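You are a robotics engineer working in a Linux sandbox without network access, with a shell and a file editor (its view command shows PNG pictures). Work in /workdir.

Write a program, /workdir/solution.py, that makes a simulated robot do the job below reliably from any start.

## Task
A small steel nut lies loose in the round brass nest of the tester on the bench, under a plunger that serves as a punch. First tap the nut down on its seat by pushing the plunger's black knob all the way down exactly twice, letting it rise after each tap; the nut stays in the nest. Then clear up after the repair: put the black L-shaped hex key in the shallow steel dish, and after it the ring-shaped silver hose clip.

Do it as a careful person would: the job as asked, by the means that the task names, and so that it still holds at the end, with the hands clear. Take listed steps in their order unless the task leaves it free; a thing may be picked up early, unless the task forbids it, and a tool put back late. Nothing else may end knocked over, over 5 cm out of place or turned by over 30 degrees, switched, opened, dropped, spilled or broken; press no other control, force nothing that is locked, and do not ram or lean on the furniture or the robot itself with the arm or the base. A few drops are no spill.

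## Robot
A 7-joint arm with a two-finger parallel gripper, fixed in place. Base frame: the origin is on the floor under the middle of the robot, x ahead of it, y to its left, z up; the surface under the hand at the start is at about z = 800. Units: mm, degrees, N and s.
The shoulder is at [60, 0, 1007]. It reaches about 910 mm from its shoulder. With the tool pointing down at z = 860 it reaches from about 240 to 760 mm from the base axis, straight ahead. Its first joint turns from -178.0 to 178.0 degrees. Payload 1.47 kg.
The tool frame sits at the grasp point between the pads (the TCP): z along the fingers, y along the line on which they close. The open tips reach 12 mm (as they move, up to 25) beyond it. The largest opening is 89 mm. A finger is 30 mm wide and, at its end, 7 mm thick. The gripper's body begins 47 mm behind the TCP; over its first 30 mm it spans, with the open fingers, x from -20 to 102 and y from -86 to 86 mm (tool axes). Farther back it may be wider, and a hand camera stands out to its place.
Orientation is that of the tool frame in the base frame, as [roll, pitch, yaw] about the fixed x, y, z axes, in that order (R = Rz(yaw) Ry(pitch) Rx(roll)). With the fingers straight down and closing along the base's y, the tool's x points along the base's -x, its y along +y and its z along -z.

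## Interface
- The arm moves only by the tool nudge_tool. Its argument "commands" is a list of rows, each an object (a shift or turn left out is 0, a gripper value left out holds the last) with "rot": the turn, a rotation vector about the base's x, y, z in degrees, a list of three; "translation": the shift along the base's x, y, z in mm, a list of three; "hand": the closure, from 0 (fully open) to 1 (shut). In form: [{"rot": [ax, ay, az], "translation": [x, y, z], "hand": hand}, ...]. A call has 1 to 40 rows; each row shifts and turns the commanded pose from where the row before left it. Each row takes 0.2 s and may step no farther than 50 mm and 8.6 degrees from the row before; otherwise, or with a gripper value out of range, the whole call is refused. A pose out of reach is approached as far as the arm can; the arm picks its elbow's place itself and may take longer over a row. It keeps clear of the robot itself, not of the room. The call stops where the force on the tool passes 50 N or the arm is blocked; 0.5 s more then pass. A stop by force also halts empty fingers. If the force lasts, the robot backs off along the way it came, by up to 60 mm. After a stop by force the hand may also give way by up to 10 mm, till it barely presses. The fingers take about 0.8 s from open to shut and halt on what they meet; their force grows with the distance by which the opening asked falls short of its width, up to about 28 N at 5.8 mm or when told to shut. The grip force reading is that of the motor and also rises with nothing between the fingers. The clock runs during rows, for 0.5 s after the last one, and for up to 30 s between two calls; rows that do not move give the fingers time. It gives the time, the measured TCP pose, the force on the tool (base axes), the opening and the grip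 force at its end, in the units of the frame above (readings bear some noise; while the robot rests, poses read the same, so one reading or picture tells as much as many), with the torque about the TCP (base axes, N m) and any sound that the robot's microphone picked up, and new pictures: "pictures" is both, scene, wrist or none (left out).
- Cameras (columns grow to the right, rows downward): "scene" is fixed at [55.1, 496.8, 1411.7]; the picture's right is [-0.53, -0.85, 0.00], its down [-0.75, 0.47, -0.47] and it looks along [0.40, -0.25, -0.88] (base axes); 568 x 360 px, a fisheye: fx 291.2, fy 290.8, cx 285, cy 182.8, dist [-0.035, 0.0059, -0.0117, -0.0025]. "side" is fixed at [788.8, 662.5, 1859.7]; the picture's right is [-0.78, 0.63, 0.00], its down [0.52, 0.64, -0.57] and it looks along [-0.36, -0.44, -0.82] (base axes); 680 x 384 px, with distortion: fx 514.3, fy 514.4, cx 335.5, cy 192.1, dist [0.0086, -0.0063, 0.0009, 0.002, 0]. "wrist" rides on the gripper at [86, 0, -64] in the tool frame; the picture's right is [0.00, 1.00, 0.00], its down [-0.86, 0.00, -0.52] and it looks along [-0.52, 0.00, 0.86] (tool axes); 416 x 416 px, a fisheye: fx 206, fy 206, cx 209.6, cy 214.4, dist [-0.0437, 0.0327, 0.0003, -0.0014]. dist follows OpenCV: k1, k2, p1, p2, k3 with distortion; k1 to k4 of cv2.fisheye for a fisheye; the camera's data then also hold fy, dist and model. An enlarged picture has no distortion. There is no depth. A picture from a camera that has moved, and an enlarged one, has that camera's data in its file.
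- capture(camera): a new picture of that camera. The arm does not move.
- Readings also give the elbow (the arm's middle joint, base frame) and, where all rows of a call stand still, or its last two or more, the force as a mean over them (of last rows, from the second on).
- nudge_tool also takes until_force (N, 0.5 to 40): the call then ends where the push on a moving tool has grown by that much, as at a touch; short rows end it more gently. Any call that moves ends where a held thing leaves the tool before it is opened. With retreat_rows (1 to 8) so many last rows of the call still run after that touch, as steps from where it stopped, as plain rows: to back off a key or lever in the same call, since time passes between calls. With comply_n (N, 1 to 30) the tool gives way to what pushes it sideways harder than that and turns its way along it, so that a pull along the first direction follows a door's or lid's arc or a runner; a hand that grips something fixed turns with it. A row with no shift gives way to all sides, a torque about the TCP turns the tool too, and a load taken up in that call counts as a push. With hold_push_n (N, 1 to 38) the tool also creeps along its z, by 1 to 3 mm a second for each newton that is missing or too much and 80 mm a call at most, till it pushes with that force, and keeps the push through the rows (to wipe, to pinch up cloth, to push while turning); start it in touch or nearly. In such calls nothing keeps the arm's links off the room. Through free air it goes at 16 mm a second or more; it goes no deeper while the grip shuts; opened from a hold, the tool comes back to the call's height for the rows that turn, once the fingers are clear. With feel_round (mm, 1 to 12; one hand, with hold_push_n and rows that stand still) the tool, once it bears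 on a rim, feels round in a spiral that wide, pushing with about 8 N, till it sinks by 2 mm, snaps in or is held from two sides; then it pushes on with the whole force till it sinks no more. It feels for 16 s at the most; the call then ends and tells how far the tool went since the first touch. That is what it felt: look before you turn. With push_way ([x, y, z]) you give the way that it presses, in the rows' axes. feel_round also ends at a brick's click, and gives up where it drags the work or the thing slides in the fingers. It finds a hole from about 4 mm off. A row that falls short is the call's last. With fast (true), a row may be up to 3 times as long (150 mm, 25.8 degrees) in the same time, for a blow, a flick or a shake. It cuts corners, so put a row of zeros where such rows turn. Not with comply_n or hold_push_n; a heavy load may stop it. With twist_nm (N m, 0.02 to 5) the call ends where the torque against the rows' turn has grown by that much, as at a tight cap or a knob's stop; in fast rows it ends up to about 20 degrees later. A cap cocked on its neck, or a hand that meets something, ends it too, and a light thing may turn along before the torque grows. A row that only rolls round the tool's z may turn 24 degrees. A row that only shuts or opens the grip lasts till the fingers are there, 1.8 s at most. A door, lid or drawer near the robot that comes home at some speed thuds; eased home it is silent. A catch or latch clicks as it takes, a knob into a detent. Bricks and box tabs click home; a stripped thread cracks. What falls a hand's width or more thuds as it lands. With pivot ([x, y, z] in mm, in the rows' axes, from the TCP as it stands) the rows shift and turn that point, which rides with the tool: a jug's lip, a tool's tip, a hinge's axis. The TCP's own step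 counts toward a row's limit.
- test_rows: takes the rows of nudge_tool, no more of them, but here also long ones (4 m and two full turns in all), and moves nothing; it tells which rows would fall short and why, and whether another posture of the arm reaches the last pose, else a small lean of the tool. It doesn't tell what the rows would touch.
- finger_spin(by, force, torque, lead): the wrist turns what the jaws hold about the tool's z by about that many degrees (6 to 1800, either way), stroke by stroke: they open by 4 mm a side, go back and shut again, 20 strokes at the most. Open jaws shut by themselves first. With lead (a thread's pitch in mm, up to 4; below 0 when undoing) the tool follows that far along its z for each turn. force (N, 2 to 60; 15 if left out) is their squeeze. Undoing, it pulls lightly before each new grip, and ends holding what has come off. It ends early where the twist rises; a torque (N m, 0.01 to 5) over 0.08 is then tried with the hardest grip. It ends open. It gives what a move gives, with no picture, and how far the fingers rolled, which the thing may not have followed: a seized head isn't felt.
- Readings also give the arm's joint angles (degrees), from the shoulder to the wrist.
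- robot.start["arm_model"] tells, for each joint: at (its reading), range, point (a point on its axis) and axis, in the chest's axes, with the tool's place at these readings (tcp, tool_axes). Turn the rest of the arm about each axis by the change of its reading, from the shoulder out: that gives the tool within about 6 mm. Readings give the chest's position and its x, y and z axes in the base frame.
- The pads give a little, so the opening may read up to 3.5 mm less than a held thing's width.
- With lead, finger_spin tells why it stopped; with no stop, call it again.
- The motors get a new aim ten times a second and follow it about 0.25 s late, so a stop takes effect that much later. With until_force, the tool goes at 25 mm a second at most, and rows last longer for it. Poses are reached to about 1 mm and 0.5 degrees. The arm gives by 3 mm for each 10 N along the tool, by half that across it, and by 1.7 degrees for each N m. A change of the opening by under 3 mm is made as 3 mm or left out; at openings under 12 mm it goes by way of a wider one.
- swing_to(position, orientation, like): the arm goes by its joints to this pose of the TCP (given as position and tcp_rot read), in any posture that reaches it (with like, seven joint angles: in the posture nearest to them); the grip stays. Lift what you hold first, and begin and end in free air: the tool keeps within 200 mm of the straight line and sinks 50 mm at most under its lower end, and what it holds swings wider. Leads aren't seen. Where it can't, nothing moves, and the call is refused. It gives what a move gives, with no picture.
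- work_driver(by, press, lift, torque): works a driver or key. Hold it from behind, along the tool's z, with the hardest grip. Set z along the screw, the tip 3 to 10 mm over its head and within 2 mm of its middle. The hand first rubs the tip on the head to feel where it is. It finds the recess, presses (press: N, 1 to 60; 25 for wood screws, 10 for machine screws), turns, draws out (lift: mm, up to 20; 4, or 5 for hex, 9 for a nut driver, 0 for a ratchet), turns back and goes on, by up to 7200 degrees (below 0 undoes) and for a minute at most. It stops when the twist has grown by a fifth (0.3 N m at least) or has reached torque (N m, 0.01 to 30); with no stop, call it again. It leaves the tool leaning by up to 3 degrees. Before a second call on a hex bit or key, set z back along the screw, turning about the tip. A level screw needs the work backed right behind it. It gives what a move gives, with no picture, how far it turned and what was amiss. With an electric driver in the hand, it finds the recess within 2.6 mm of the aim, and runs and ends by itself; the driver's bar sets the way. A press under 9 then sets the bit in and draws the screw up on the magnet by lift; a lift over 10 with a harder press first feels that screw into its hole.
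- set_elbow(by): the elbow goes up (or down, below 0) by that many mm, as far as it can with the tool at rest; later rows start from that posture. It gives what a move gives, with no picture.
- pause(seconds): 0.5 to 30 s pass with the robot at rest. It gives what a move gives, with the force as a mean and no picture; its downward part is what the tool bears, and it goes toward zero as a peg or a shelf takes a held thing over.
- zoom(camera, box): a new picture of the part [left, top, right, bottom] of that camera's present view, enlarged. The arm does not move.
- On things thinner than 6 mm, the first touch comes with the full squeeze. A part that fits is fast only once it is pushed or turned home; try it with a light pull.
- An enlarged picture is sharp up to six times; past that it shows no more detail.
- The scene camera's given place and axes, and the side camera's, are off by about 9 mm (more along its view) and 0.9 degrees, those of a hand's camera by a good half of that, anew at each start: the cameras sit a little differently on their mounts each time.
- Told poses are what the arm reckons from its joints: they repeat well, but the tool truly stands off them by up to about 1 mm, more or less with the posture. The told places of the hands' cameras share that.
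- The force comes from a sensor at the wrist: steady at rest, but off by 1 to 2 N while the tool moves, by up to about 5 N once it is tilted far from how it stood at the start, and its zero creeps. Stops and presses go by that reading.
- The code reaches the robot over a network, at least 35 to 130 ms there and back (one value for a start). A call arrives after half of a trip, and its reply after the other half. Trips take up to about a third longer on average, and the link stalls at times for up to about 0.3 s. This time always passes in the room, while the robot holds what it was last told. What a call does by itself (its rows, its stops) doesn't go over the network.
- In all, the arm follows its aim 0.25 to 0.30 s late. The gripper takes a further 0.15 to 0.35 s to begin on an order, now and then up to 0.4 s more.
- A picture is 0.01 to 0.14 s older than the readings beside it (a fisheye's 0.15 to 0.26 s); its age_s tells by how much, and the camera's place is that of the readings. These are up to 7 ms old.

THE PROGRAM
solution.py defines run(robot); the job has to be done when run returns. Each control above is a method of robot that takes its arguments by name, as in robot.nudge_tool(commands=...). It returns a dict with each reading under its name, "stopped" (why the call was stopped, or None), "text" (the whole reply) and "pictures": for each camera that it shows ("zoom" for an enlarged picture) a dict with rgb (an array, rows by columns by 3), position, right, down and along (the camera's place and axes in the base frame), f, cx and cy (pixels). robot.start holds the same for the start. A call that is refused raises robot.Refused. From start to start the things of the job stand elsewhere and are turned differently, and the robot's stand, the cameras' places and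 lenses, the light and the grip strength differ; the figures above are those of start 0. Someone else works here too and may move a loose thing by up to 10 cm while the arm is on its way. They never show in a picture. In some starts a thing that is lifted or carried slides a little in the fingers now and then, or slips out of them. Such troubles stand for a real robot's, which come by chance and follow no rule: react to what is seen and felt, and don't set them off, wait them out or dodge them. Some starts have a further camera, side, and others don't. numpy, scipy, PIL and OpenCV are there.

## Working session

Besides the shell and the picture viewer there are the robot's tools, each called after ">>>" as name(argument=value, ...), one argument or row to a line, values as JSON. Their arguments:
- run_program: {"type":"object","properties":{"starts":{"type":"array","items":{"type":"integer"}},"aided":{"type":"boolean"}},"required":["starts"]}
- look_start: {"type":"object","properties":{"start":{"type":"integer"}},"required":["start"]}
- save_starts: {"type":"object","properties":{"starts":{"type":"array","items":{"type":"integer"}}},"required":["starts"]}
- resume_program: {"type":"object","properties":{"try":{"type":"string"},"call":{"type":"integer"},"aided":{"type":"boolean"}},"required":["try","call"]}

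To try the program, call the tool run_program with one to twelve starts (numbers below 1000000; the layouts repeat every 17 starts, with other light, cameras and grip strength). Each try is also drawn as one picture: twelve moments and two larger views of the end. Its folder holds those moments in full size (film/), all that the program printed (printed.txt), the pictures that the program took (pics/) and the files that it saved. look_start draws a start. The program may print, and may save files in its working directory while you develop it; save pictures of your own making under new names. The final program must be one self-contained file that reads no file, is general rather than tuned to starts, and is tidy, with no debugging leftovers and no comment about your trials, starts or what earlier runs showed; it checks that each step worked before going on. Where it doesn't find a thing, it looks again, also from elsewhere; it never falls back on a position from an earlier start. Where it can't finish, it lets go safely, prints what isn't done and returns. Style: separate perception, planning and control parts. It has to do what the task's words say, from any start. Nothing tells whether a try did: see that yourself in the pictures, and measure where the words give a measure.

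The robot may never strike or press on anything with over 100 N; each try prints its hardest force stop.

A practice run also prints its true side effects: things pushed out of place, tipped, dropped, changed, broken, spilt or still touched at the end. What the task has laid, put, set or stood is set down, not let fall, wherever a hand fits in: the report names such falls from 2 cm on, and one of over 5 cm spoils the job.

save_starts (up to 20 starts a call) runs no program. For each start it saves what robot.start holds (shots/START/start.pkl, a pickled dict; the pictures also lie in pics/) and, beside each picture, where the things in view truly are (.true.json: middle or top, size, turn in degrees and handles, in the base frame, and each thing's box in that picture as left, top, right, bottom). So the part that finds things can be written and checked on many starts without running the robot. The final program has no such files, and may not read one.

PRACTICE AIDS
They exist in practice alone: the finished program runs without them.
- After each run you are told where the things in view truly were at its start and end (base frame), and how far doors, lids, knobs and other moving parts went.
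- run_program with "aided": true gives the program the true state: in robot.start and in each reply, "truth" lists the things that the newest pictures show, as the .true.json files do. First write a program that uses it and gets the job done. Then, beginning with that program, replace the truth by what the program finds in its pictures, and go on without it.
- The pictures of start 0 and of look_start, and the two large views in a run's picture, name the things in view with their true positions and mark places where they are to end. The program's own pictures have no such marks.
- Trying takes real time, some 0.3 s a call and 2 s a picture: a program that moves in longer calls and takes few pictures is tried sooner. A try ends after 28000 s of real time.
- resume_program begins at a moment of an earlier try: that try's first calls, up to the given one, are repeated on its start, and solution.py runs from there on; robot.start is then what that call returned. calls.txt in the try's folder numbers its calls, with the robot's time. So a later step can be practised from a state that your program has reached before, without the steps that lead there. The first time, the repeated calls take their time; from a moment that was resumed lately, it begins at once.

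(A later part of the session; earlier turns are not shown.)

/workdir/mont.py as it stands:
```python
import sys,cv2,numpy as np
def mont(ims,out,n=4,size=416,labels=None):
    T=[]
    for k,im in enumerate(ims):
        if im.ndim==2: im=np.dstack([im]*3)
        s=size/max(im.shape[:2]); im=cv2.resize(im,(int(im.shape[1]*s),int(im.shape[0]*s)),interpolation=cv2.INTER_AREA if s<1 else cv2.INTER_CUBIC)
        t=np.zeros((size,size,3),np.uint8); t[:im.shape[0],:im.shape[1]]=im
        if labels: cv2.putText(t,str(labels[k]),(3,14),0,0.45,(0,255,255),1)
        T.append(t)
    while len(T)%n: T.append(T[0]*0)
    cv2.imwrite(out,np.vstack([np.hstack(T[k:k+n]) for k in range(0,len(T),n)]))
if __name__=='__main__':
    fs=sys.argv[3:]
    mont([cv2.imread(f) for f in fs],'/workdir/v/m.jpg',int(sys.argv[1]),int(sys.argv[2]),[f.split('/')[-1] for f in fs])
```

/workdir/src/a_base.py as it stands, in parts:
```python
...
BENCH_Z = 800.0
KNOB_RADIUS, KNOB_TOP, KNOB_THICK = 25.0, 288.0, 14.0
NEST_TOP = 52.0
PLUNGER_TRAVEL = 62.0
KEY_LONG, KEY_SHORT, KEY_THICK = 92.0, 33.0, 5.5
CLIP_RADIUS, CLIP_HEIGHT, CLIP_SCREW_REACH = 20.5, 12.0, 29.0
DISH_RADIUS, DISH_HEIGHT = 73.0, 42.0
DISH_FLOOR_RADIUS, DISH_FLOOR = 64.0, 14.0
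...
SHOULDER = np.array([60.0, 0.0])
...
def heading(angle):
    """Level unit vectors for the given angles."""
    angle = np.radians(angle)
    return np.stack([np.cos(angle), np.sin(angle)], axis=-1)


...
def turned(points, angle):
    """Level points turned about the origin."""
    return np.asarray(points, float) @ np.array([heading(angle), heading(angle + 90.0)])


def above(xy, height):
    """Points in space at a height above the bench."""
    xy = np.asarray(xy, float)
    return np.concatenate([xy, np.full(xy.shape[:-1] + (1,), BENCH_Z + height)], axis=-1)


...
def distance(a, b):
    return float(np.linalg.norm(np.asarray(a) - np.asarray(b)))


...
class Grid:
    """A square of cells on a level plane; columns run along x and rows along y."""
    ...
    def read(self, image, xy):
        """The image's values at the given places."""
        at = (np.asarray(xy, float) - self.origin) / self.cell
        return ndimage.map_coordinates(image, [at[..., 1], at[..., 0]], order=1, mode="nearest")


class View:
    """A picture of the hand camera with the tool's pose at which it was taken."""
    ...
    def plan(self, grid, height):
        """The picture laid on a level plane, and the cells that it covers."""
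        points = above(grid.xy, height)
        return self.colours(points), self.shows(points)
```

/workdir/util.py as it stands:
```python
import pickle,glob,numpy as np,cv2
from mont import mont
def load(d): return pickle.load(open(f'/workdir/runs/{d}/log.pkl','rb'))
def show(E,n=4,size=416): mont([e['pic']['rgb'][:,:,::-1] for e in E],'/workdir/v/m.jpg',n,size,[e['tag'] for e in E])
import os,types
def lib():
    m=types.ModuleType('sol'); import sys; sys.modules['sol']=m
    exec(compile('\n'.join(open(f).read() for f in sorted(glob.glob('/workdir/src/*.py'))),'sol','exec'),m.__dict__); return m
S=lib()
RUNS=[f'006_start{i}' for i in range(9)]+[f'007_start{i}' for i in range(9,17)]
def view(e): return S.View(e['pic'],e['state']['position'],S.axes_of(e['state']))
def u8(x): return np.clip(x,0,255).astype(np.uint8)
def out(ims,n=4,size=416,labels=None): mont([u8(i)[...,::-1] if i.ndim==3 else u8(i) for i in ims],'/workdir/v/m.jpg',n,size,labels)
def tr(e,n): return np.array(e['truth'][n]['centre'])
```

View /workdir/v/m.jpg

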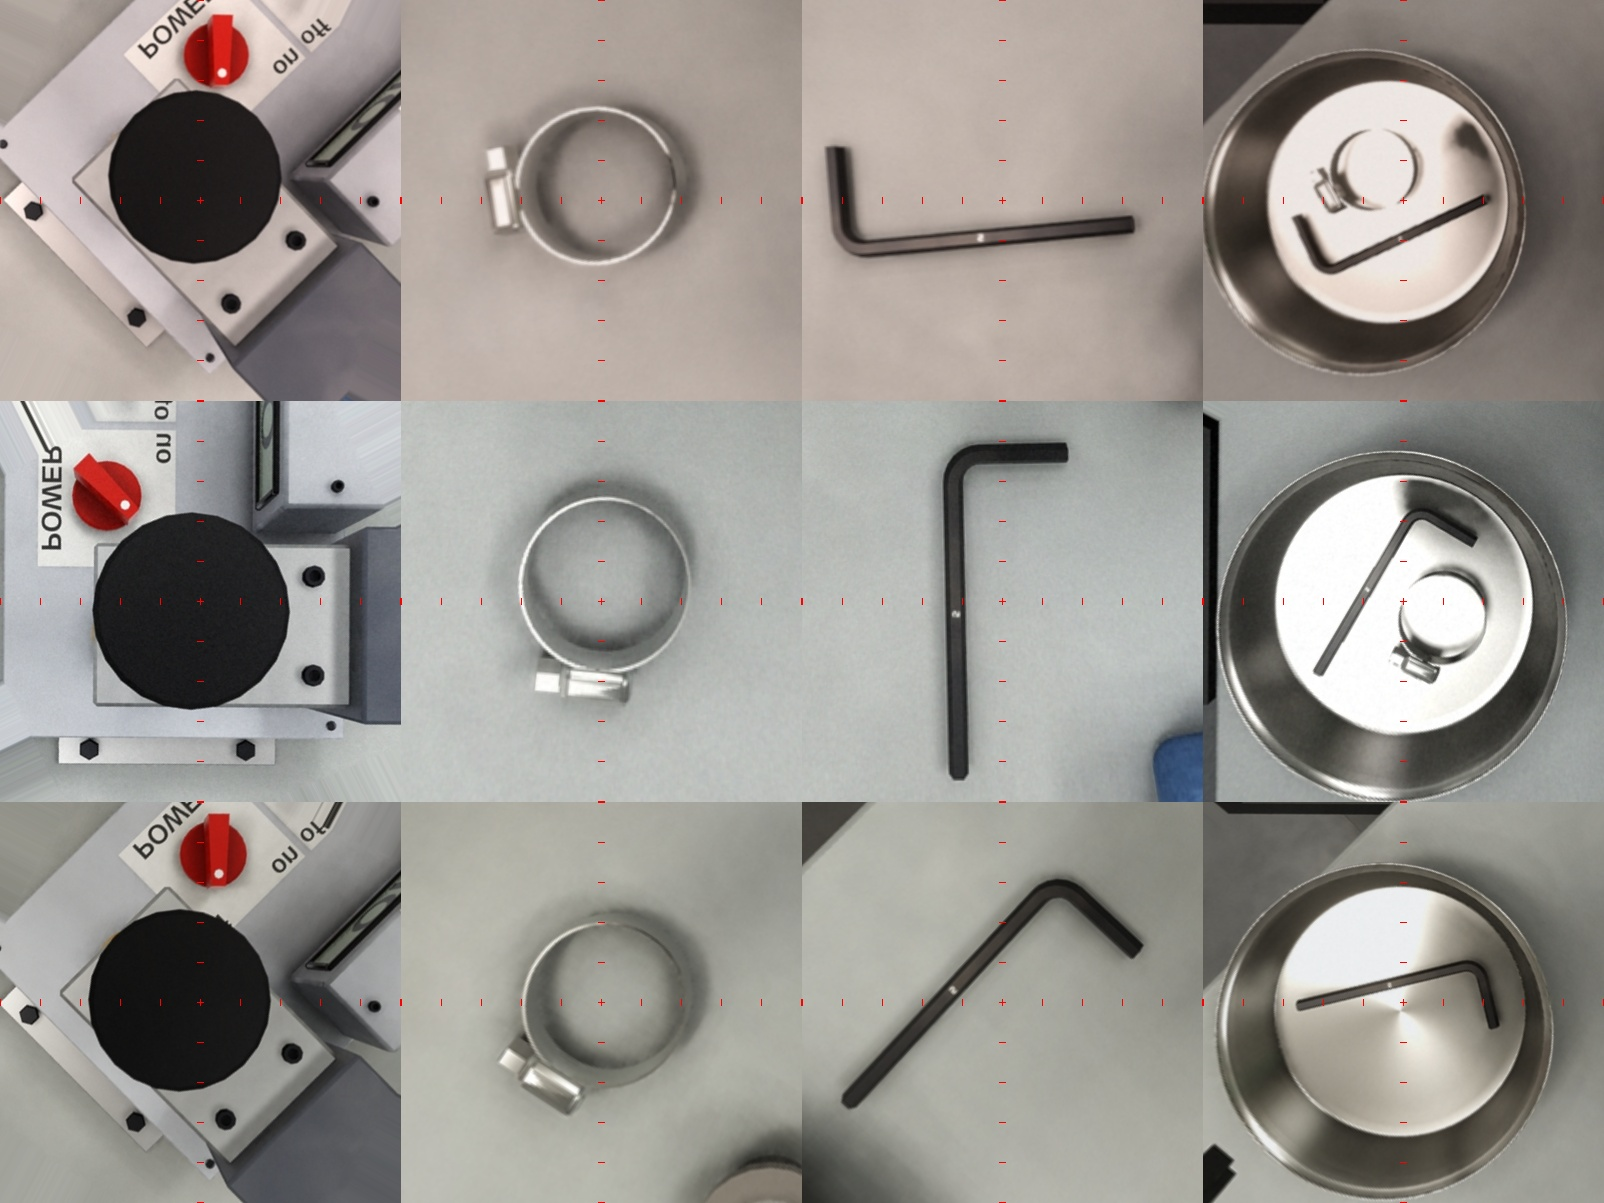

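```bash
cd /workdir; cat > src/b_perc.py <<'EOF'

@dataclass(frozen=True)
class Dish:
    centre: np.ndarray
    score: float

    def holds(self, thing):
        return np.linalg.norm(thing.outline() - self.centre, axis=1).max() < DISH_RADIUS - 2.0


@dataclass(frozen=True)
class Key:
    """The long arm runs from the corner toward yaw, the short one to its left (1) or right (-1)."""
    corner: np.ndarray
    yaw: float
    side: int
    score: float = 0.0

    @property
    def centre(self):
        """The middle of the smallest circle round the key."""
        return self.at([KEY_LONG / 2, KEY_SHORT / 2])

    def at(self, points):
        return self.corner + turned(np.multiply(points, [1.0, self.side]), self.yaw)

    def outline(self):
        return self.at([[x, 0.0] for x in np.linspace(0.0, KEY_LONG, 20)]
                       + [[0.0, y] for y in np.linspace(5.0, KEY_SHORT, 7)])


@dataclass(frozen=True)
class Clip:
    """A ring with its screw housing toward yaw."""
    centre: np.ndarray
    yaw: float
    score: float = 0.0

    def outline(self):
        screw = [[CLIP_SCREW_REACH - 1.0, y] for y in (-13.0, -6.0, 0.0, 6.0, 13.0)]
        ring = CLIP_RADIUS * heading(np.arange(0.0, 360.0, 20.0))
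        return self.centre + turned(np.vstack([ring, screw]), self.yaw)


def smooth(image, sigma):
    return cv2.GaussianBlur(image, (0, 0), sigma)


def lightness(colours):
    """Logarithmic brightness, whose differences do not depend on the exposure."""
    return np.log(colours.mean(axis=-1) + 20.0)


def slopes(image):
    return cv2.Sobel(image, cv2.CV_32F, 1, 0) / 8.0, cv2.Sobel(image, cv2.CV_32F, 0, 1) / 8.0


def band_mean(image, grid, inner, outer, weight=None):
    """For each cell, the image's mean over the ring between two radii round it."""
    x, y = np.moveaxis(Grid((0.0, 0.0), outer + grid.cell, grid.cell).xy, -1, 0)
    radius = np.hypot(x, y)
    kernel = np.clip(np.minimum(radius - inner, outer - radius) / grid.cell + 0.5, 0.0, 1.0)
    kernel /= kernel.sum()
    if weight is not None:
        kernel *= weight(2.0 * np.arctan2(y, x))
    return cv2.filter2D(image.astype(np.float32), -1, kernel, borderType=cv2.BORDER_CONSTANT)


def peaks(score, grid, spacing, least, count):
    """The places and values of the highest separate peaks."""
    size = 2 * int(spacing / grid.cell) + 1
    tops = (score >= ndimage.maximum_filter(score, size)) & (score > least)
    order = np.argsort(-score[tops])[:count]
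    return [(xy, float(value)) for xy, value in zip(grid.xy[tops][order], score[tops][order])]


class Edges:
    """Edge strength (0 to 1) and direction of a view laid on a level plane."""

    def __init__(self, view, grid, height, faint):
        colours, self.seen = view.plan(grid, height)
        dx, dy = slopes(smooth(lightness(colours), 0.8))
        scale = self.seen / (dx * dx + dy * dy + faint * faint)
        self.grid = grid
        self.strength = (dx * dx + dy * dy) * scale
        self.cos2, self.sin2 = (dx * dx - dy * dy) * scale, 2.0 * dx * dy * scale

    def circle(self, radius, slack, least_seen):
        """For each cell, how well (up to 1) the edges follow a circle round it."""
        band = (self.grid, radius - slack, radius + slack)
        along = band_mean(self.cos2, *band, np.cos) + band_mean(self.sin2, *band, np.sin)
        return along / np.maximum(band_mean(self.seen, *band), least_seen)


def knob_candidates(views):
    """Places where a dark disc stands straight over a brass ring, the likeliest first."""
    grid = Grid(SHOULDER, 900.0, 3.0)
    total, votes = np.zeros(grid.xy.shape[:2]), np.zeros(grid.xy.shape[:2])
    for view in views:
        colours, seen = view.plan(grid, KNOB_TOP - KNOB_THICK / 2)
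        white = np.percentile(colours[seen], 75, axis=0)
        dark = np.clip((0.45 - (colours / white).max(axis=-1)) / 0.2, 0.0, 1.0)
        disc = (band_mean(dark, grid, -3.0, KNOB_RADIUS - 5.0)
                - band_mean(dark, grid, KNOB_RADIUS + 10.0, KNOB_RADIUS + 20.0))
        colours, nest_seen = view.plan(grid, NEST_TOP)
        red, green, blue = np.moveaxis(colours / white, -1, 0)
        brass = (red > 1.35 * blue + 0.03) & (green > 1.15 * blue) & (red > green) & (green > 0.6 * red)
        nest = ndimage.maximum_filter(band_mean(brass & nest_seen, grid, 12.0, 30.0), 9)
        usable = ndimage.minimum_filter(seen & nest_seen, 13)
        total += usable * np.clip(disc, 0.0, 1.0) * (0.3 + 0.7 * np.clip(nest / 0.2, 0.0, 1.0))
        votes += usable
    return peaks(total / (votes + 0.3), grid, 40.0, 0.15, 4)


def knob_in(view, guess):
    """The middle of the knob's top from a view straight above it, or None.

    The rim's middle gives the direction and its apparent size the range.
    """
    height = guess[2] - BENCH_Z
    grid = Grid(guess[:2], 70.0, 1.0)
    colours, seen = view.plan(grid, height)
    if not seen.any():
        return None
    light = np.where(seen, lightness(colours), np.median(lightness(colours)[seen]))
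    contrast = (band_mean(light, grid, KNOB_RADIUS + 2.0, KNOB_RADIUS + 7.0)
                - band_mean(light, grid, -1.0, KNOB_RADIUS - 2.0))
    found = peaks(contrast, grid, 20.0, 0.5, 1)
    if not found:
        return None
    circle = np.append(found[0][0], KNOB_RADIUS)
    spokes, radii = heading(np.arange(0.0, 360.0, 3.0)), np.arange(0.0, 36.0, 0.1)
    for _ in range(2):
        rays = above(circle[:2] + spokes[:, None] * radii[:, None], height)
        grey = ndimage.gaussian_filter1d(view.colours(rays).mean(axis=-1), 3.0, axis=1)
        leaves_black = np.argmax(grey > 1.5 * np.median(grey[:, radii < 10.0]) + 12.0, axis=1)
        near = np.abs(np.arange(len(radii)) - leaves_black[:, None]) < 10
        rim = circle[:2] + spokes * radii[np.argmax(np.gradient(grey, axis=1) * near, axis=1), None]
        fit = optimize.least_squares(lambda c: np.linalg.norm(rim - c[:2], axis=1) - c[2], circle,
                                     loss="cauchy", f_scale=0.3)
        circle = fit.x
    if np.mean(np.abs(fit.fun) < 0.7) < 0.6 or abs(circle[2] / KNOB_RADIUS - 1.0) > 0.25:
        return None
    return view.eye + (above(circle[:2], height) - view.eye) * KNOB_RADIUS / circle[2]


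@dataclass(frozen=True)
class Mount:
    """How the hand camera truly sits, as a shift and a turn from its given pose, in tool axes."""
    shift: tuple = (0.0, 0.0, 0.0)
    turn: tuple = (0.0, 0.0, 0.0)

    def pose(self, view):
        turn = Rotation.from_rotvec(view.tool @ self.turn, degrees=True).as_matrix()
        return view.eye + view.tool @ self.shift, turn @ view.axes

    def corrected(self, view):
        eye, axes = self.pose(view)
        picture = dict(view.picture, position=eye, right=axes[:, 0], down=axes[:, 1], along=axes[:, 2])
        return View(picture, view.tcp, view.tool)


def fit_mount(sightings):
    """The mount and the knob's place that make (view, knob) sightings agree, and the worst misfit."""
    def misfits(values):
        mount, errors = Mount(values[:3], values[3:6]), []
        for view, knob in sightings:
            eye, axes = mount.pose(view)
            errors.append(eye + axes @ view.axes.T @ (knob - view.eye) - values[6:])
        return np.array(errors)

    def cost(values):
        return np.concatenate([(misfits(values) / [0.3, 0.3, 0.6]).ravel(), values[:3] / 5.0, values[3:6] / 0.5])

    start = np.concatenate([np.zeros(6), np.mean([knob for _, knob in sightings], axis=0)])
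    values = optimize.least_squares(cost, start, loss="soft_l1", f_scale=2.0).x
    return Mount(values[:3], values[3:6]), values[6:], np.linalg.norm(misfits(values), axis=1).max()


def dishes_in(view, grid):
    """Places where both the dish's rim and the edge of its floor show."""
    slack = 1.5 * grid.cell
    rim = Edges(view, grid, DISH_HEIGHT, 0.02).circle(DISH_RADIUS, slack, 0.4)
    floor = Edges(view, grid, DISH_FLOOR, 0.03).circle(DISH_FLOOR_RADIUS, slack, 0.4)
    return [Dish(xy, score) for xy, score in peaks((rim + floor) / 2, grid, 40.0, 0.2, 3)]


class KeyMatcher:
    """Rates how well a key's pose fits a dark, thin L in a view."""
    LONG = np.array([[x, 0.0] for x in np.linspace(8.0, KEY_LONG - 2.0, 24)])
    SHORT = np.array([[0.0, y] for y in np.linspace(9.0, KEY_SHORT - 2.0, 8)])
    BEYOND = np.array([[x, 0.0] for x in (-12.0, -8.0, KEY_LONG + 3.0, KEY_LONG + 6.0, KEY_LONG + 10.0)])
    FLANK = 6.0

    def __init__(self, view, grid, height):
        colours, seen = view.plan(grid, height)
        self.grid = grid
        self.light = smooth(lightness(colours), max(0.5, 1.0 / grid.cell))
        self.seen = seen.astype(np.float32)

    def darkness(self, key, points, across):
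        """How much darker (up to 1) the points are than their flanks."""
        places = key.at(points + self.FLANK * np.multiply.outer([0.0, -1.0, 1.0], across)[:, None])
        middle, left, right = self.grid.read(self.light, places)
        depth = 0.75 * np.minimum(left, right) + 0.25 * np.maximum(left, right) - middle
        return np.tanh(depth / 0.5) * self.grid.read(self.seen, places[0])

    def rated(self, key):
        long_arm = self.darkness(key, self.LONG, [0.0, 1.0]).mean()
        short_arm = self.darkness(key, self.SHORT, [1.0, 0.0]).mean()
        beyond = np.maximum(self.darkness(key, self.BEYOND, [0.0, 1.0]), 0.0).mean()
        score = 0.45 * long_arm + 0.2 * short_arm + 0.35 * min(long_arm, short_arm) - 0.5 * beyond
        return replace(key, score=float(score))

    def bars(self, count):
        """The middles and directions of the plainest dark bars as long as the long arm."""
        size = 2 * int(round(self.FLANK / self.grid.cell)) + 1
        thin = cv2.morphologyEx(self.light, cv2.MORPH_BLACKHAT,
                                cv2.getStructuringElement(cv2.MORPH_ELLIPSE, (size, size)))
        thin = np.tanh(thin / 0.5) * self.seen
        offsets, yaws, fits = Grid((0.0, 0.0), KEY_LONG / 2 + 5.0, self.grid.cell).xy, np.arange(0, 180, 4), []
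        for yaw in yaws:
            along, across = np.moveaxis(np.abs(turned(offsets, -yaw)), -1, 0)
            core = (along < KEY_LONG / 2) * np.exp(-(across / 2.5) ** 2)
            flanks = (along < KEY_LONG / 2) * np.exp(-((across - 10.0) / 4.0) ** 2)
            fits.append(cv2.filter2D(thin, -1, core / core.sum() - flanks / flanks.sum()))
        return [(xy, yaws[np.argmax([self.grid.read(fit, xy[None]) for fit in fits])])
                for xy, _ in peaks(np.max(fits, axis=0), self.grid, 10.0, 0.1, count)]

    def refined(self, key):
        def moved(step):
            return self.rated(replace(key, corner=key.at(step[:2]), yaw=key.yaw + step[2]))

        simplex = np.vstack([np.zeros(3), np.diag([3.0, 1.5, 2.0])])
        options = {"initial_simplex": simplex, "xatol": 0.1, "fatol": 1e-3}
        return moved(optimize.minimize(lambda step: -moved(step).score, simplex[0],
                                       method="Nelder-Mead", options=options).x)


def keys_in(view, grid, level=0.0):
    """Poses of an L-shaped key lying on a level, either face up, the likeliest first."""
    matcher, keys = KeyMatcher(view, grid, level + KEY_THICK / 2), []
    for middle, direction in matcher.bars(8):
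        guesses = [matcher.rated(Key(middle - (KEY_LONG / 2 + slide) * heading(yaw), yaw, side))
                   for yaw in (direction, direction + 180.0) for side in (1, -1) for slide in range(-15, 16, 3)]
        keys.append(matcher.refined(max(guesses, key=lambda key: key.score)))
    return sorted(keys, key=lambda key: -key.score)


def clips_in(view, grid, level=0.0):
    """Poses of a thin, empty ring lying on a level, the likeliest first."""
    top = Edges(view, grid, level + CLIP_HEIGHT, 0.012)
    foot = Edges(view, grid, level, 0.012)
    bold = Edges(view, grid, level + CLIP_HEIGHT / 2, 0.04)
    slack = max(1.5, 1.5 * grid.cell)
    ring = 0.6 * top.circle(CLIP_RADIUS, slack, 0.9) + 0.4 * foot.circle(CLIP_RADIUS, slack, 0.9)
    filled = band_mean(bold.strength, grid, -grid.cell, CLIP_RADIUS - 7.0)
    yaws, clips = np.arange(0.0, 360.0, 5.0), []
    for centre, score in peaks(ring, grid, 15.0, 0.15, 30):
        spokes = centre + heading(yaws)[:, None] * np.arange(CLIP_RADIUS + 4.0, CLIP_SCREW_REACH + 1.0)[:, None]
        busy = ndimage.uniform_filter1d(grid.read(bold.strength, spokes).mean(axis=1), 11, mode="wrap")
        busy = ndimage.gaussian_filter1d(busy, 2.0, mode="wrap")
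        clips.append(Clip(centre, yaws[np.argmax(busy)], score - float(grid.read(filled, centre[None])[0])))
    return sorted(clips, key=lambda clip: -clip.score)

EOF
sed -i 's/^KNOB_RADIUS, KNOB_TOP, KNOB_THICK = .*/KNOB_RADIUS, KNOB_TOP, KNOB_THICK = 23.0, 288.0, 14.0/; s/^DISH_FLOOR_RADIUS, DISH_FLOOR = .*/DISH_FLOOR_RADIUS, DISH_FLOOR = 62.0, 14.0/' src/a_base.py
cat > ev1.py <<'EOF'
from util import *
import time
np.set_printoptions(precision=1,suppress=True)
def split(c,t,tol):
    good=[x for x in c if S.distance(x.centre,t[:2])<tol];bad=[x for x in c if S.distance(x.centre,t[:2])>=tol+25]
    return max([x.score for x in good],default=0),max([x.score for x in bad],default=0)
for r in RUNS:
    L=load(r);t0=time.time()
    k=np.array(L[4]['truth']['tester plunger']['handles'][0])
    c=S.knob_candidates([view(e) for e in L if e['tag']=='ksurvey'])
    kk=S.knob_in(view(L[5]),k)
    s=f'{r[4:]} knob {c[0][0]-k[:2]} {[round(x[1],2) for x in c[:2]]} {None if kk is None else kk-k} '
    for n,f in (('steel parts dish',S.dishes_in),('hex key',S.keys_in),('hose clip',S.clips_in)):
        c=[]
        for e in L:
            if e['tag']=='survey':
                v=view(e);c+=f(v,S.Grid(v.eye[:2],380,2));t=tr(e,n)
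        s+=' %s %.2f/%.2f'%(n[-4:],*split(c,t,20))
    print(s,round(time.time()-t0,1))
EOF
python3 ev1.py
```

```text
start0 knob [-236.  222.] [0.76, 0.53] None  dish 0.75/0.52  key 0.81/0.51 clip 0.47/0.35 5.2
start1 knob [ 3. -2.] [0.67, 0.55] [ 5.6 -1.9  6.3]  dish 0.74/0.50  key 0.82/0.34 clip 0.43/0.47 5.2
start2 knob [-196.  228.] [0.76, 0.7] [4.9 0.3 1.4]  dish 0.73/0.46  key 0.93/0.42 clip 0.38/0.38 5.3
start3 knob [-6. -3.] [0.59, 0.43] None  dish 0.76/0.53  key 0.83/0.39 clip 0.30/0.50 5.3
start4 knob [-7.  8.] [0.73, 0.63] None  dish 0.80/0.60  key 0.86/0.62 clip 0.51/0.51 4.0
start5 knob [-1. -3.] [0.74, 0.44] [ 2.8 -1.2  6.9]  dish 0.86/0.50  key 0.69/0.61 clip 0.43/0.58 5.0
start6 knob [-213.  240.] [0.77, 0.76] None  dish 0.79/0.51  key 0.87/0.73 clip 0.46/0.58 3.9
start7 knob [-4.  2.] [0.71, 0.56] None  dish 0.77/0.54  key 0.88/0.70 clip 0.53/0.51 4.3
start8 knob [-224.  237.] [0.76, 0.63] [ 0.1 -2.1 17.7]  dish 0.75/0.45  key 0.92/0.46 clip 0.37/0.49 4.6
start9 knob [-6.  0.] [0.78, 0.77] None  dish 0.77/0.48  key 0.92/0.70 clip 0.32/0.35 4.2
start10 knob [0. 3.] [0.82, 0.77] None  dish 0.79/0.54  key 0.74/0.49 clip 0.46/0.39 4.5
start11 knob [-7.  4.] [0.83, 0.43] None  dish 0.83/0.59  key 0.69/0.60 clip 0.44/0.45 4.9
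start12 knob [-6. -9.] [0.83, 0.77] None  dish 0.81/0.50  key 0.85/0.71 clip 0.40/0.50 4.5
start13 knob [-9. -3.] [0.82, 0.77] None  dish 0.81/0.50  key 0.84/0.67 clip 0.45/0.50 3.9
start14 knob [-219.  222.] [0.74, 0.7] None  dish 0.75/0.47  key 0.77/0.47 clip 0.36/0.35 4.3
start15 knob [-219.  219.] [0.74, 0.59] None  dish 0.73/0.48  key 0.94/0.64 clip 0.30/0.54 4.6
start16 knob [ 3. -3.] [0.8, 0.77] [ 4.9 -5.4  8.7]  dish 0.75/0.54  key 0.80/0.58 clip 0.40/0.57 4.9
```

```bash
cd /workdir; python3 -c "
from util import *
ims=[]
for r in ('006_start0','006_start3','007_start15'):
    L=load(r);k=np.array(L[4]['truth']['tester plunger']['handles'][0])
    for e in L[1:4]:
        v=view(e)
        for h in (281,52):
            im,ok=v.plan(S.Grid(k[:2],100,1),h);ims.append(im*(0.5+0.5*ok[...,None]))
    im,ok=view(L[5]).plan(S.Grid(k[:2],70,1),288);ims.append(im*(0.5+0.5*ok[...,None]))
out(ims,7,201)
"
```

```text
(no output)
```

View /workdir/v/m.jpg

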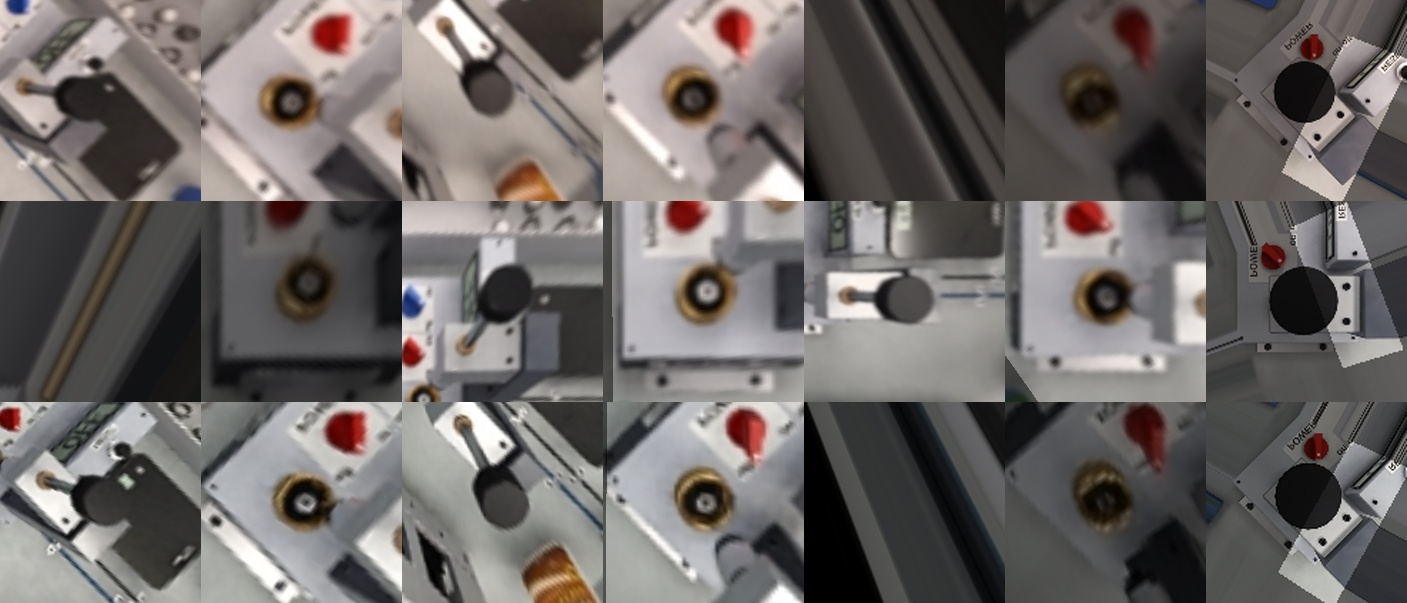

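```bash
cd /workdir; python3 - <<'EOF'
s=open('src/b_perc.py').read()
a=s.index("        dark = np.clip((0.45");b=s.index("def knob_in")
s=s[:a]+'''        disc = band_mean(blackness(colours / white), grid, -grid.cell, KNOB_RADIUS - 5.0)
        colours, nest_seen = view.plan(grid, NEST_TOP)
        red, green, blue = np.moveaxis(colours / white, -1, 0)
        brass = (red > 1.3 * blue + 0.03) & (green > 1.12 * blue) & (red > green) & (green > 0.6 * red)
        ring = (band_mean(brass, grid, 0.7 * NEST_RADIUS, NEST_RADIUS)
                - band_mean(brass, grid, 1.3 * NEST_RADIUS, 1.7 * NEST_RADIUS))
        seat = band_mean(blackness(colours / white), grid, 0.3 * NEST_RADIUS, 0.6 * NEST_RADIUS)
        usable = ndimage.minimum_filter(seen & nest_seen, 9)
        total += usable * np.clip(ring, 0.0, 1.0) * seat * ndimage.maximum_filter(disc, 7)
        votes += usable
    return [above(xy, KNOB_TOP) for xy, _ in peaks(total / (votes + 0.3), grid, 40.0, 0.12, 3)]


'''+s[b:]
s=s.replace('''def slopes(''','''def blackness(shades):
    """1 for black and 0 for light colours, which are given as shares of white."""
    return np.clip((0.7 - shades.max(axis=-1)) / 0.3, 0.0, 1.0)


def slopes(''')
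a=s.index("    colours, seen = view.plan(grid, height)\n    if not seen.any()");b=s.index("    contrast = (band")
s=s[:a]+"    light = lightness(view.colours(above(grid.xy, height)))\n"+s[b:]
s=s.replace('''        clips.append(Clip(centre, yaws[np.argmax(busy)], score - float(grid.read(filled, centre[None])[0])))
''','''        round_it = centre + heading(yaws)[:, None] * np.arange(CLIP_SCREW_REACH + 4.0, 44.0, 2.0)[:, None]
        crowded = np.percentile(grid.read(bold.strength, round_it).max(axis=1), 35)
        clips.append(Clip(centre, yaws[np.argmax(busy)], score - grid.read(filled, centre[None])[0] - crowded))
''')
s+='''
def bare_bench(view, grid, things):
    """The cells that show bare bench: the plain patches on which the (centre, radius) things lie."""
    colours, seen = view.plan(grid, 0.0)
    dx, dy = slopes(smooth(np.log(colours + 20.0), 1.0))
    steep = np.hypot(dx, dy).max(axis=-1) / grid.cell
    disc = cv2.getStructuringElement(cv2.MORPH_ELLIPSE, (13, 13))
    plain = cv2.medianBlur(((steep < 0.009) & seen).astype(np.uint8), 3)
    patches, _ = ndimage.label(cv2.erode(plain, disc))
    bare = np.zeros_like(plain)
    for centre, radius in things:
        gap = np.linalg.norm(grid.xy - centre, axis=-1) - radius
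        surround = (gap > 20.0) & (gap < 60.0)
        labels = patches[surround & (patches > 0)]
        if seen[surround].mean() > 0.6 and labels.size:
            brightness = np.bincount(labels, colours[surround & (patches > 0)].mean(axis=-1) ** 3)
            bare |= patches == np.argmax(brightness)
    return cv2.dilate(bare, disc) > 0

'''
open('src/b_perc.py','w').write(s)
s=open('src/a_base.py').read().replace("NEST_TOP = 52.0","NEST_RADIUS, NEST_TOP = 29.0, 52.0");open('src/a_base.py','w').write(s)
s=open('ev1.py').read().replace("{c[0][0]-k[:2]} {[round(x[1],2) for x in c[:2]]}","{c[0]-k} {PK[0]}").replace("for r in RUNS:","PK=[];_p=S.peaks\ndef pk(s,g,sp,l,c):\n    PK.append([round(x[1],2) for x in _p(s,g,sp,0,2)]);return _p(s,g,sp,l,c)\nS.peaks=pk\nfor r in RUNS:\n    PK.clear()");open('ev1.py','w').write(s)
EOF
python3 ev1.py; python3 -c "
from util import *
ims=[]
for r in RUNS:
    L=load(r);g=S.Grid((330,50),520,2);M=0;I=0;W=1e-6
    for e in L:
        if e['tag']=='survey':
            v=view(e);M=M|S.bare_bench(v,g,[(tr(e,n)[:2],R) for n,R in (('steel parts dish',75),('hex key',30),('hose clip',25))])
            im,ok=v.plan(g,0);w=ok*np.exp(-np.linalg.norm(g.xy-v.eye[:2],axis=-1)/20+20);I=I+im*w[...,None];W=W+w
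    im=I/W[...,None];im[M>0]*=[1,0.7,0.7];ims.append(im)
out(ims,6,300)
"
```

```text
start0 knob [-11.   0.   0.] [0.56, 0.05] [  0.   -5.6 -11.9]  dish 0.75/0.52  key 0.81/0.51 clip 0.45/0.31 4.0
start1 knob [9. 1. 0.] [0.66, 0.03] [ 5.6 -1.9  6.3]  dish 0.74/0.50  key 0.82/0.34 clip 0.33/0.26 5.3
start2 knob [ 5. -3.  0.] [0.51, 0.03] [4.9 0.3 1.4]  dish 0.73/0.46  key 0.93/0.42 clip 0.30/0.26 5.3
start3 knob [ 3. -6.  0.] [0.53, 0.05] [-2.9 -0.   7.8]  dish 0.76/0.53  key 0.83/0.39 clip 0.24/0.41 5.1
start4 knob [-1.  5.  0.] [0.51, 0.06] [-2.8  5.3  5.8]  dish 0.80/0.60  key 0.86/0.62 clip 0.40/0.29 4.9
start5 knob [ 8. -3.  0.] [0.47, 0.04] [ 2.8 -1.2  6.9]  dish 0.86/0.50  key 0.69/0.61 clip 0.28/0.47 4.6
start6 knob [0. 9. 0.] [0.58, 0.03] [-4.1  5.2  4.9]  dish 0.79/0.51  key 0.87/0.73 clip 0.41/0.29 3.8
start7 knob [-1.  2.  0.] [0.49, 0.07] [-3.7  3.  11.1]  dish 0.77/0.54  key 0.88/0.70 clip 0.42/0.24 5.0
start8 knob [10.  0.  0.] [0.61, 0.02] [ 0.1 -2.1 17.7]  dish 0.75/0.45  key 0.92/0.46 clip 0.29/0.29 5.0
start9 knob [0. 3. 0.] [0.61, 0.04] [-1.8  0.9  2.5]  dish 0.77/0.48  key 0.92/0.70 clip 0.21/0.27 3.7
start10 knob [6. 3. 0.] [0.48, 0.03] [-1.9 -1.   6.5]  dish 0.79/0.54  key 0.74/0.49 clip 0.35/0.32 4.5
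start11 knob [-1. -2.  0.] [0.45, 0.05] [-5.5 -0.9  6.5]  dish 0.83/0.59  key 0.69/0.60 clip 0.33/0.28 4.0
start12 knob [ 0. -6.  0.] [0.58, 0.05] [-2.5 -5.9  2.3]  dish 0.81/0.50  key 0.85/0.71 clip 0.27/0.30 3.8
start13 knob [-6.  0.  0.] [0.57, 0.03] [-5.  -0.4 -2.4]  dish 0.81/0.50  key 0.84/0.67 clip 0.41/0.29 4.1
start14 knob [0. 3. 0.] [0.5, 0.05] [ 0.   3.2 -1.9]  dish 0.75/0.47  key 0.77/0.47 clip 0.31/0.23 3.7
start15 knob [3. 0. 0.] [0.64, 0.02] [ 1.  -4.5  2.4]  dish 0.73/0.48  key 0.94/0.64 clip 0.27/0.29 3.8
start16 knob [ 9. -3.  0.] [0.49, 0.02] [ 4.8 -5.4  8.7]  dish 0.75/0.54  key 0.80/0.58 clip 0.33/0.34 3.8
```

View /workdir/v/m.jpg

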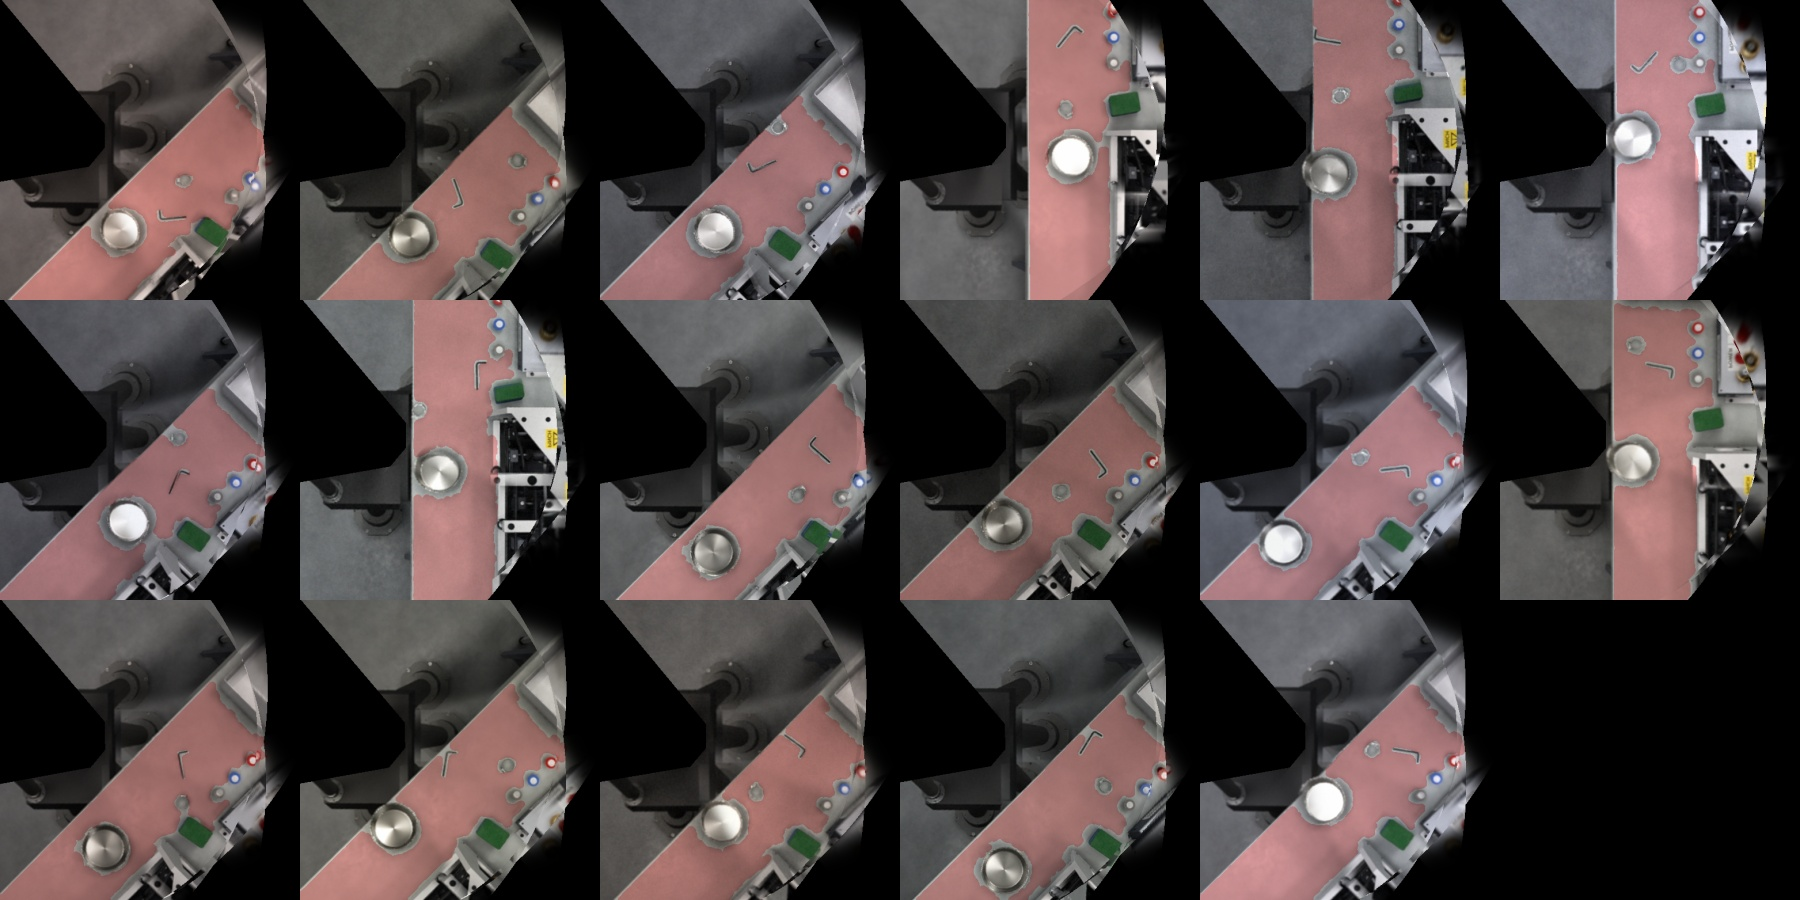

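```bash
cd /workdir; cat > ev2.py <<'EOF'
from util import *
import collections
np.set_printoptions(precision=2,suppress=True,linewidth=200)
def split(c,t,tol):
    good=[x for x in c if S.distance(x.centre,t[:2])<tol];bad=[x for x in c if S.distance(x.centre,t[:2])>=tol+10]
    return max([x.score for x in good],default=0),max([x.score for x in bad],default=0)
R=collections.defaultdict(list)
for r in RUNS:
    for e in load(r):
        t=e['tag'];v=view(e)
        if t.endswith(('first','close','placed')):
            n=t.rsplit(' ',1)[0];lv=14*(tr(e,n)[2]>812)
            f=S.keys_in if n=='hex key' else S.clips_in
            R[t].append(split(f(v,S.Grid(tr(e,n)[:2],120,0.7),lv),tr(e,n),14))
        if t.endswith(('placed','overdish')):
            n='steel parts dish'
            if S.distance(v.tcp[:2],tr(e,n)[:2])<40: R['dish '+t].append(split(S.dishes_in(v,S.Grid(tr(e,n)[:2],150,1.5)),tr(e,n),14))
for k,v in R.items():
    v=np.array(v);print(k,'\n  good',np.sort(v[:,0]),'\n  bad',np.sort(v[:,1])[-6:])
EOF
python3 ev2.py; python3 -c "
from util import *
show([[e for e in load(r) if e['tag']=='hose clip placed'][-1] for r in RUNS],6,280)"
```

```text
hex key first 
  good [0.77 0.83 0.85 0.85 0.86 0.86 0.87 0.87 0.87 0.87 0.88 0.88 0.89 0.89 0.9  0.9  0.91 0.91 0.92 0.93 0.94 0.94 0.95 0.96 0.96 0.96 0.97] 
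  bad [0.46 0.46 0.46 0.47 0.47 0.48]
hex key close 
  good [0.77 0.78 0.78 0.8  0.82 0.83 0.83 0.83 0.84 0.84 0.84 0.84 0.84 0.84 0.84 0.85 0.85 0.86 0.87 0.87 0.87 0.87 0.88 0.89 0.9  0.9  0.93] 
  bad [0.47 0.47 0.47 0.48 0.48 0.49]
dish hex key overdish 
  good [0.63 0.64 0.69 0.69 0.7  0.7  0.71 0.71 0.71 0.71 0.72 0.72 0.72 0.74 0.76 0.77] 
  bad [0.28 0.32 0.33 0.35 0.37 0.38]
hex key placed 
  good [0.7  0.75 0.76 0.77 0.77 0.79 0.8  0.82 0.85 0.87 0.89 0.92 0.93 0.93 0.94 0.96] 
  bad [0.4  0.4  0.41 0.44 0.45 0.51]
dish hex key placed 
  good [0.62 0.65 0.67 0.7  0.72 0.73 0.74 0.74 0.75 0.78 0.79 0.8  0.81 0.81 0.82 0.82] 
  bad [0.41 0.41 0.43 0.43 0.43 0.46]
hose clip first 
  good [0.46 0.47 0.53 0.55 0.59 0.6  0.6  0.63 0.63 0.64 0.64 0.65 0.65 0.65 0.66 0.66 0.67 0.67 0.68 0.69] 
  bad [0.28 0.34 0.39 0.41 0.43 0.44]
hose clip close 
  good [0.35 0.37 0.41 0.42 0.43 0.44 0.44 0.46 0.46 0.46 0.47 0.49 0.54 0.55 0.55 0.58 0.61 0.62 0.65 0.69] 
  bad [0.2  0.21 0.21 0.22 0.22 0.26]
dish hose clip overdish 
  good [0.65 0.67 0.69 0.71 0.72 0.73 0.73 0.73 0.73 0.74 0.76 0.76 0.76 0.76 0.81 0.84] 
  bad [0.29 0.3  0.3  0.31 0.35 0.36]
hose clip placed 
  good [-0.35 -0.18 -0.14 -0.07  0.    0.    0.01  0.02  0.07  0.16  0.21  0.3   0.35  0.49  0.53  0.54  0.58] 
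  bad [0.19 0.22 0.22 0.23 0.23 0.24]
dish hose clip placed 
  good [0.64 0.66 0.66 0.71 0.72 0.73 0.74 0.74 0.75 0.76 0.79 0.79 0.79 0.81 0.82 0.82 0.83] 
  bad [0.39 0.41 0.41 0.42 0.43 0.47]
```

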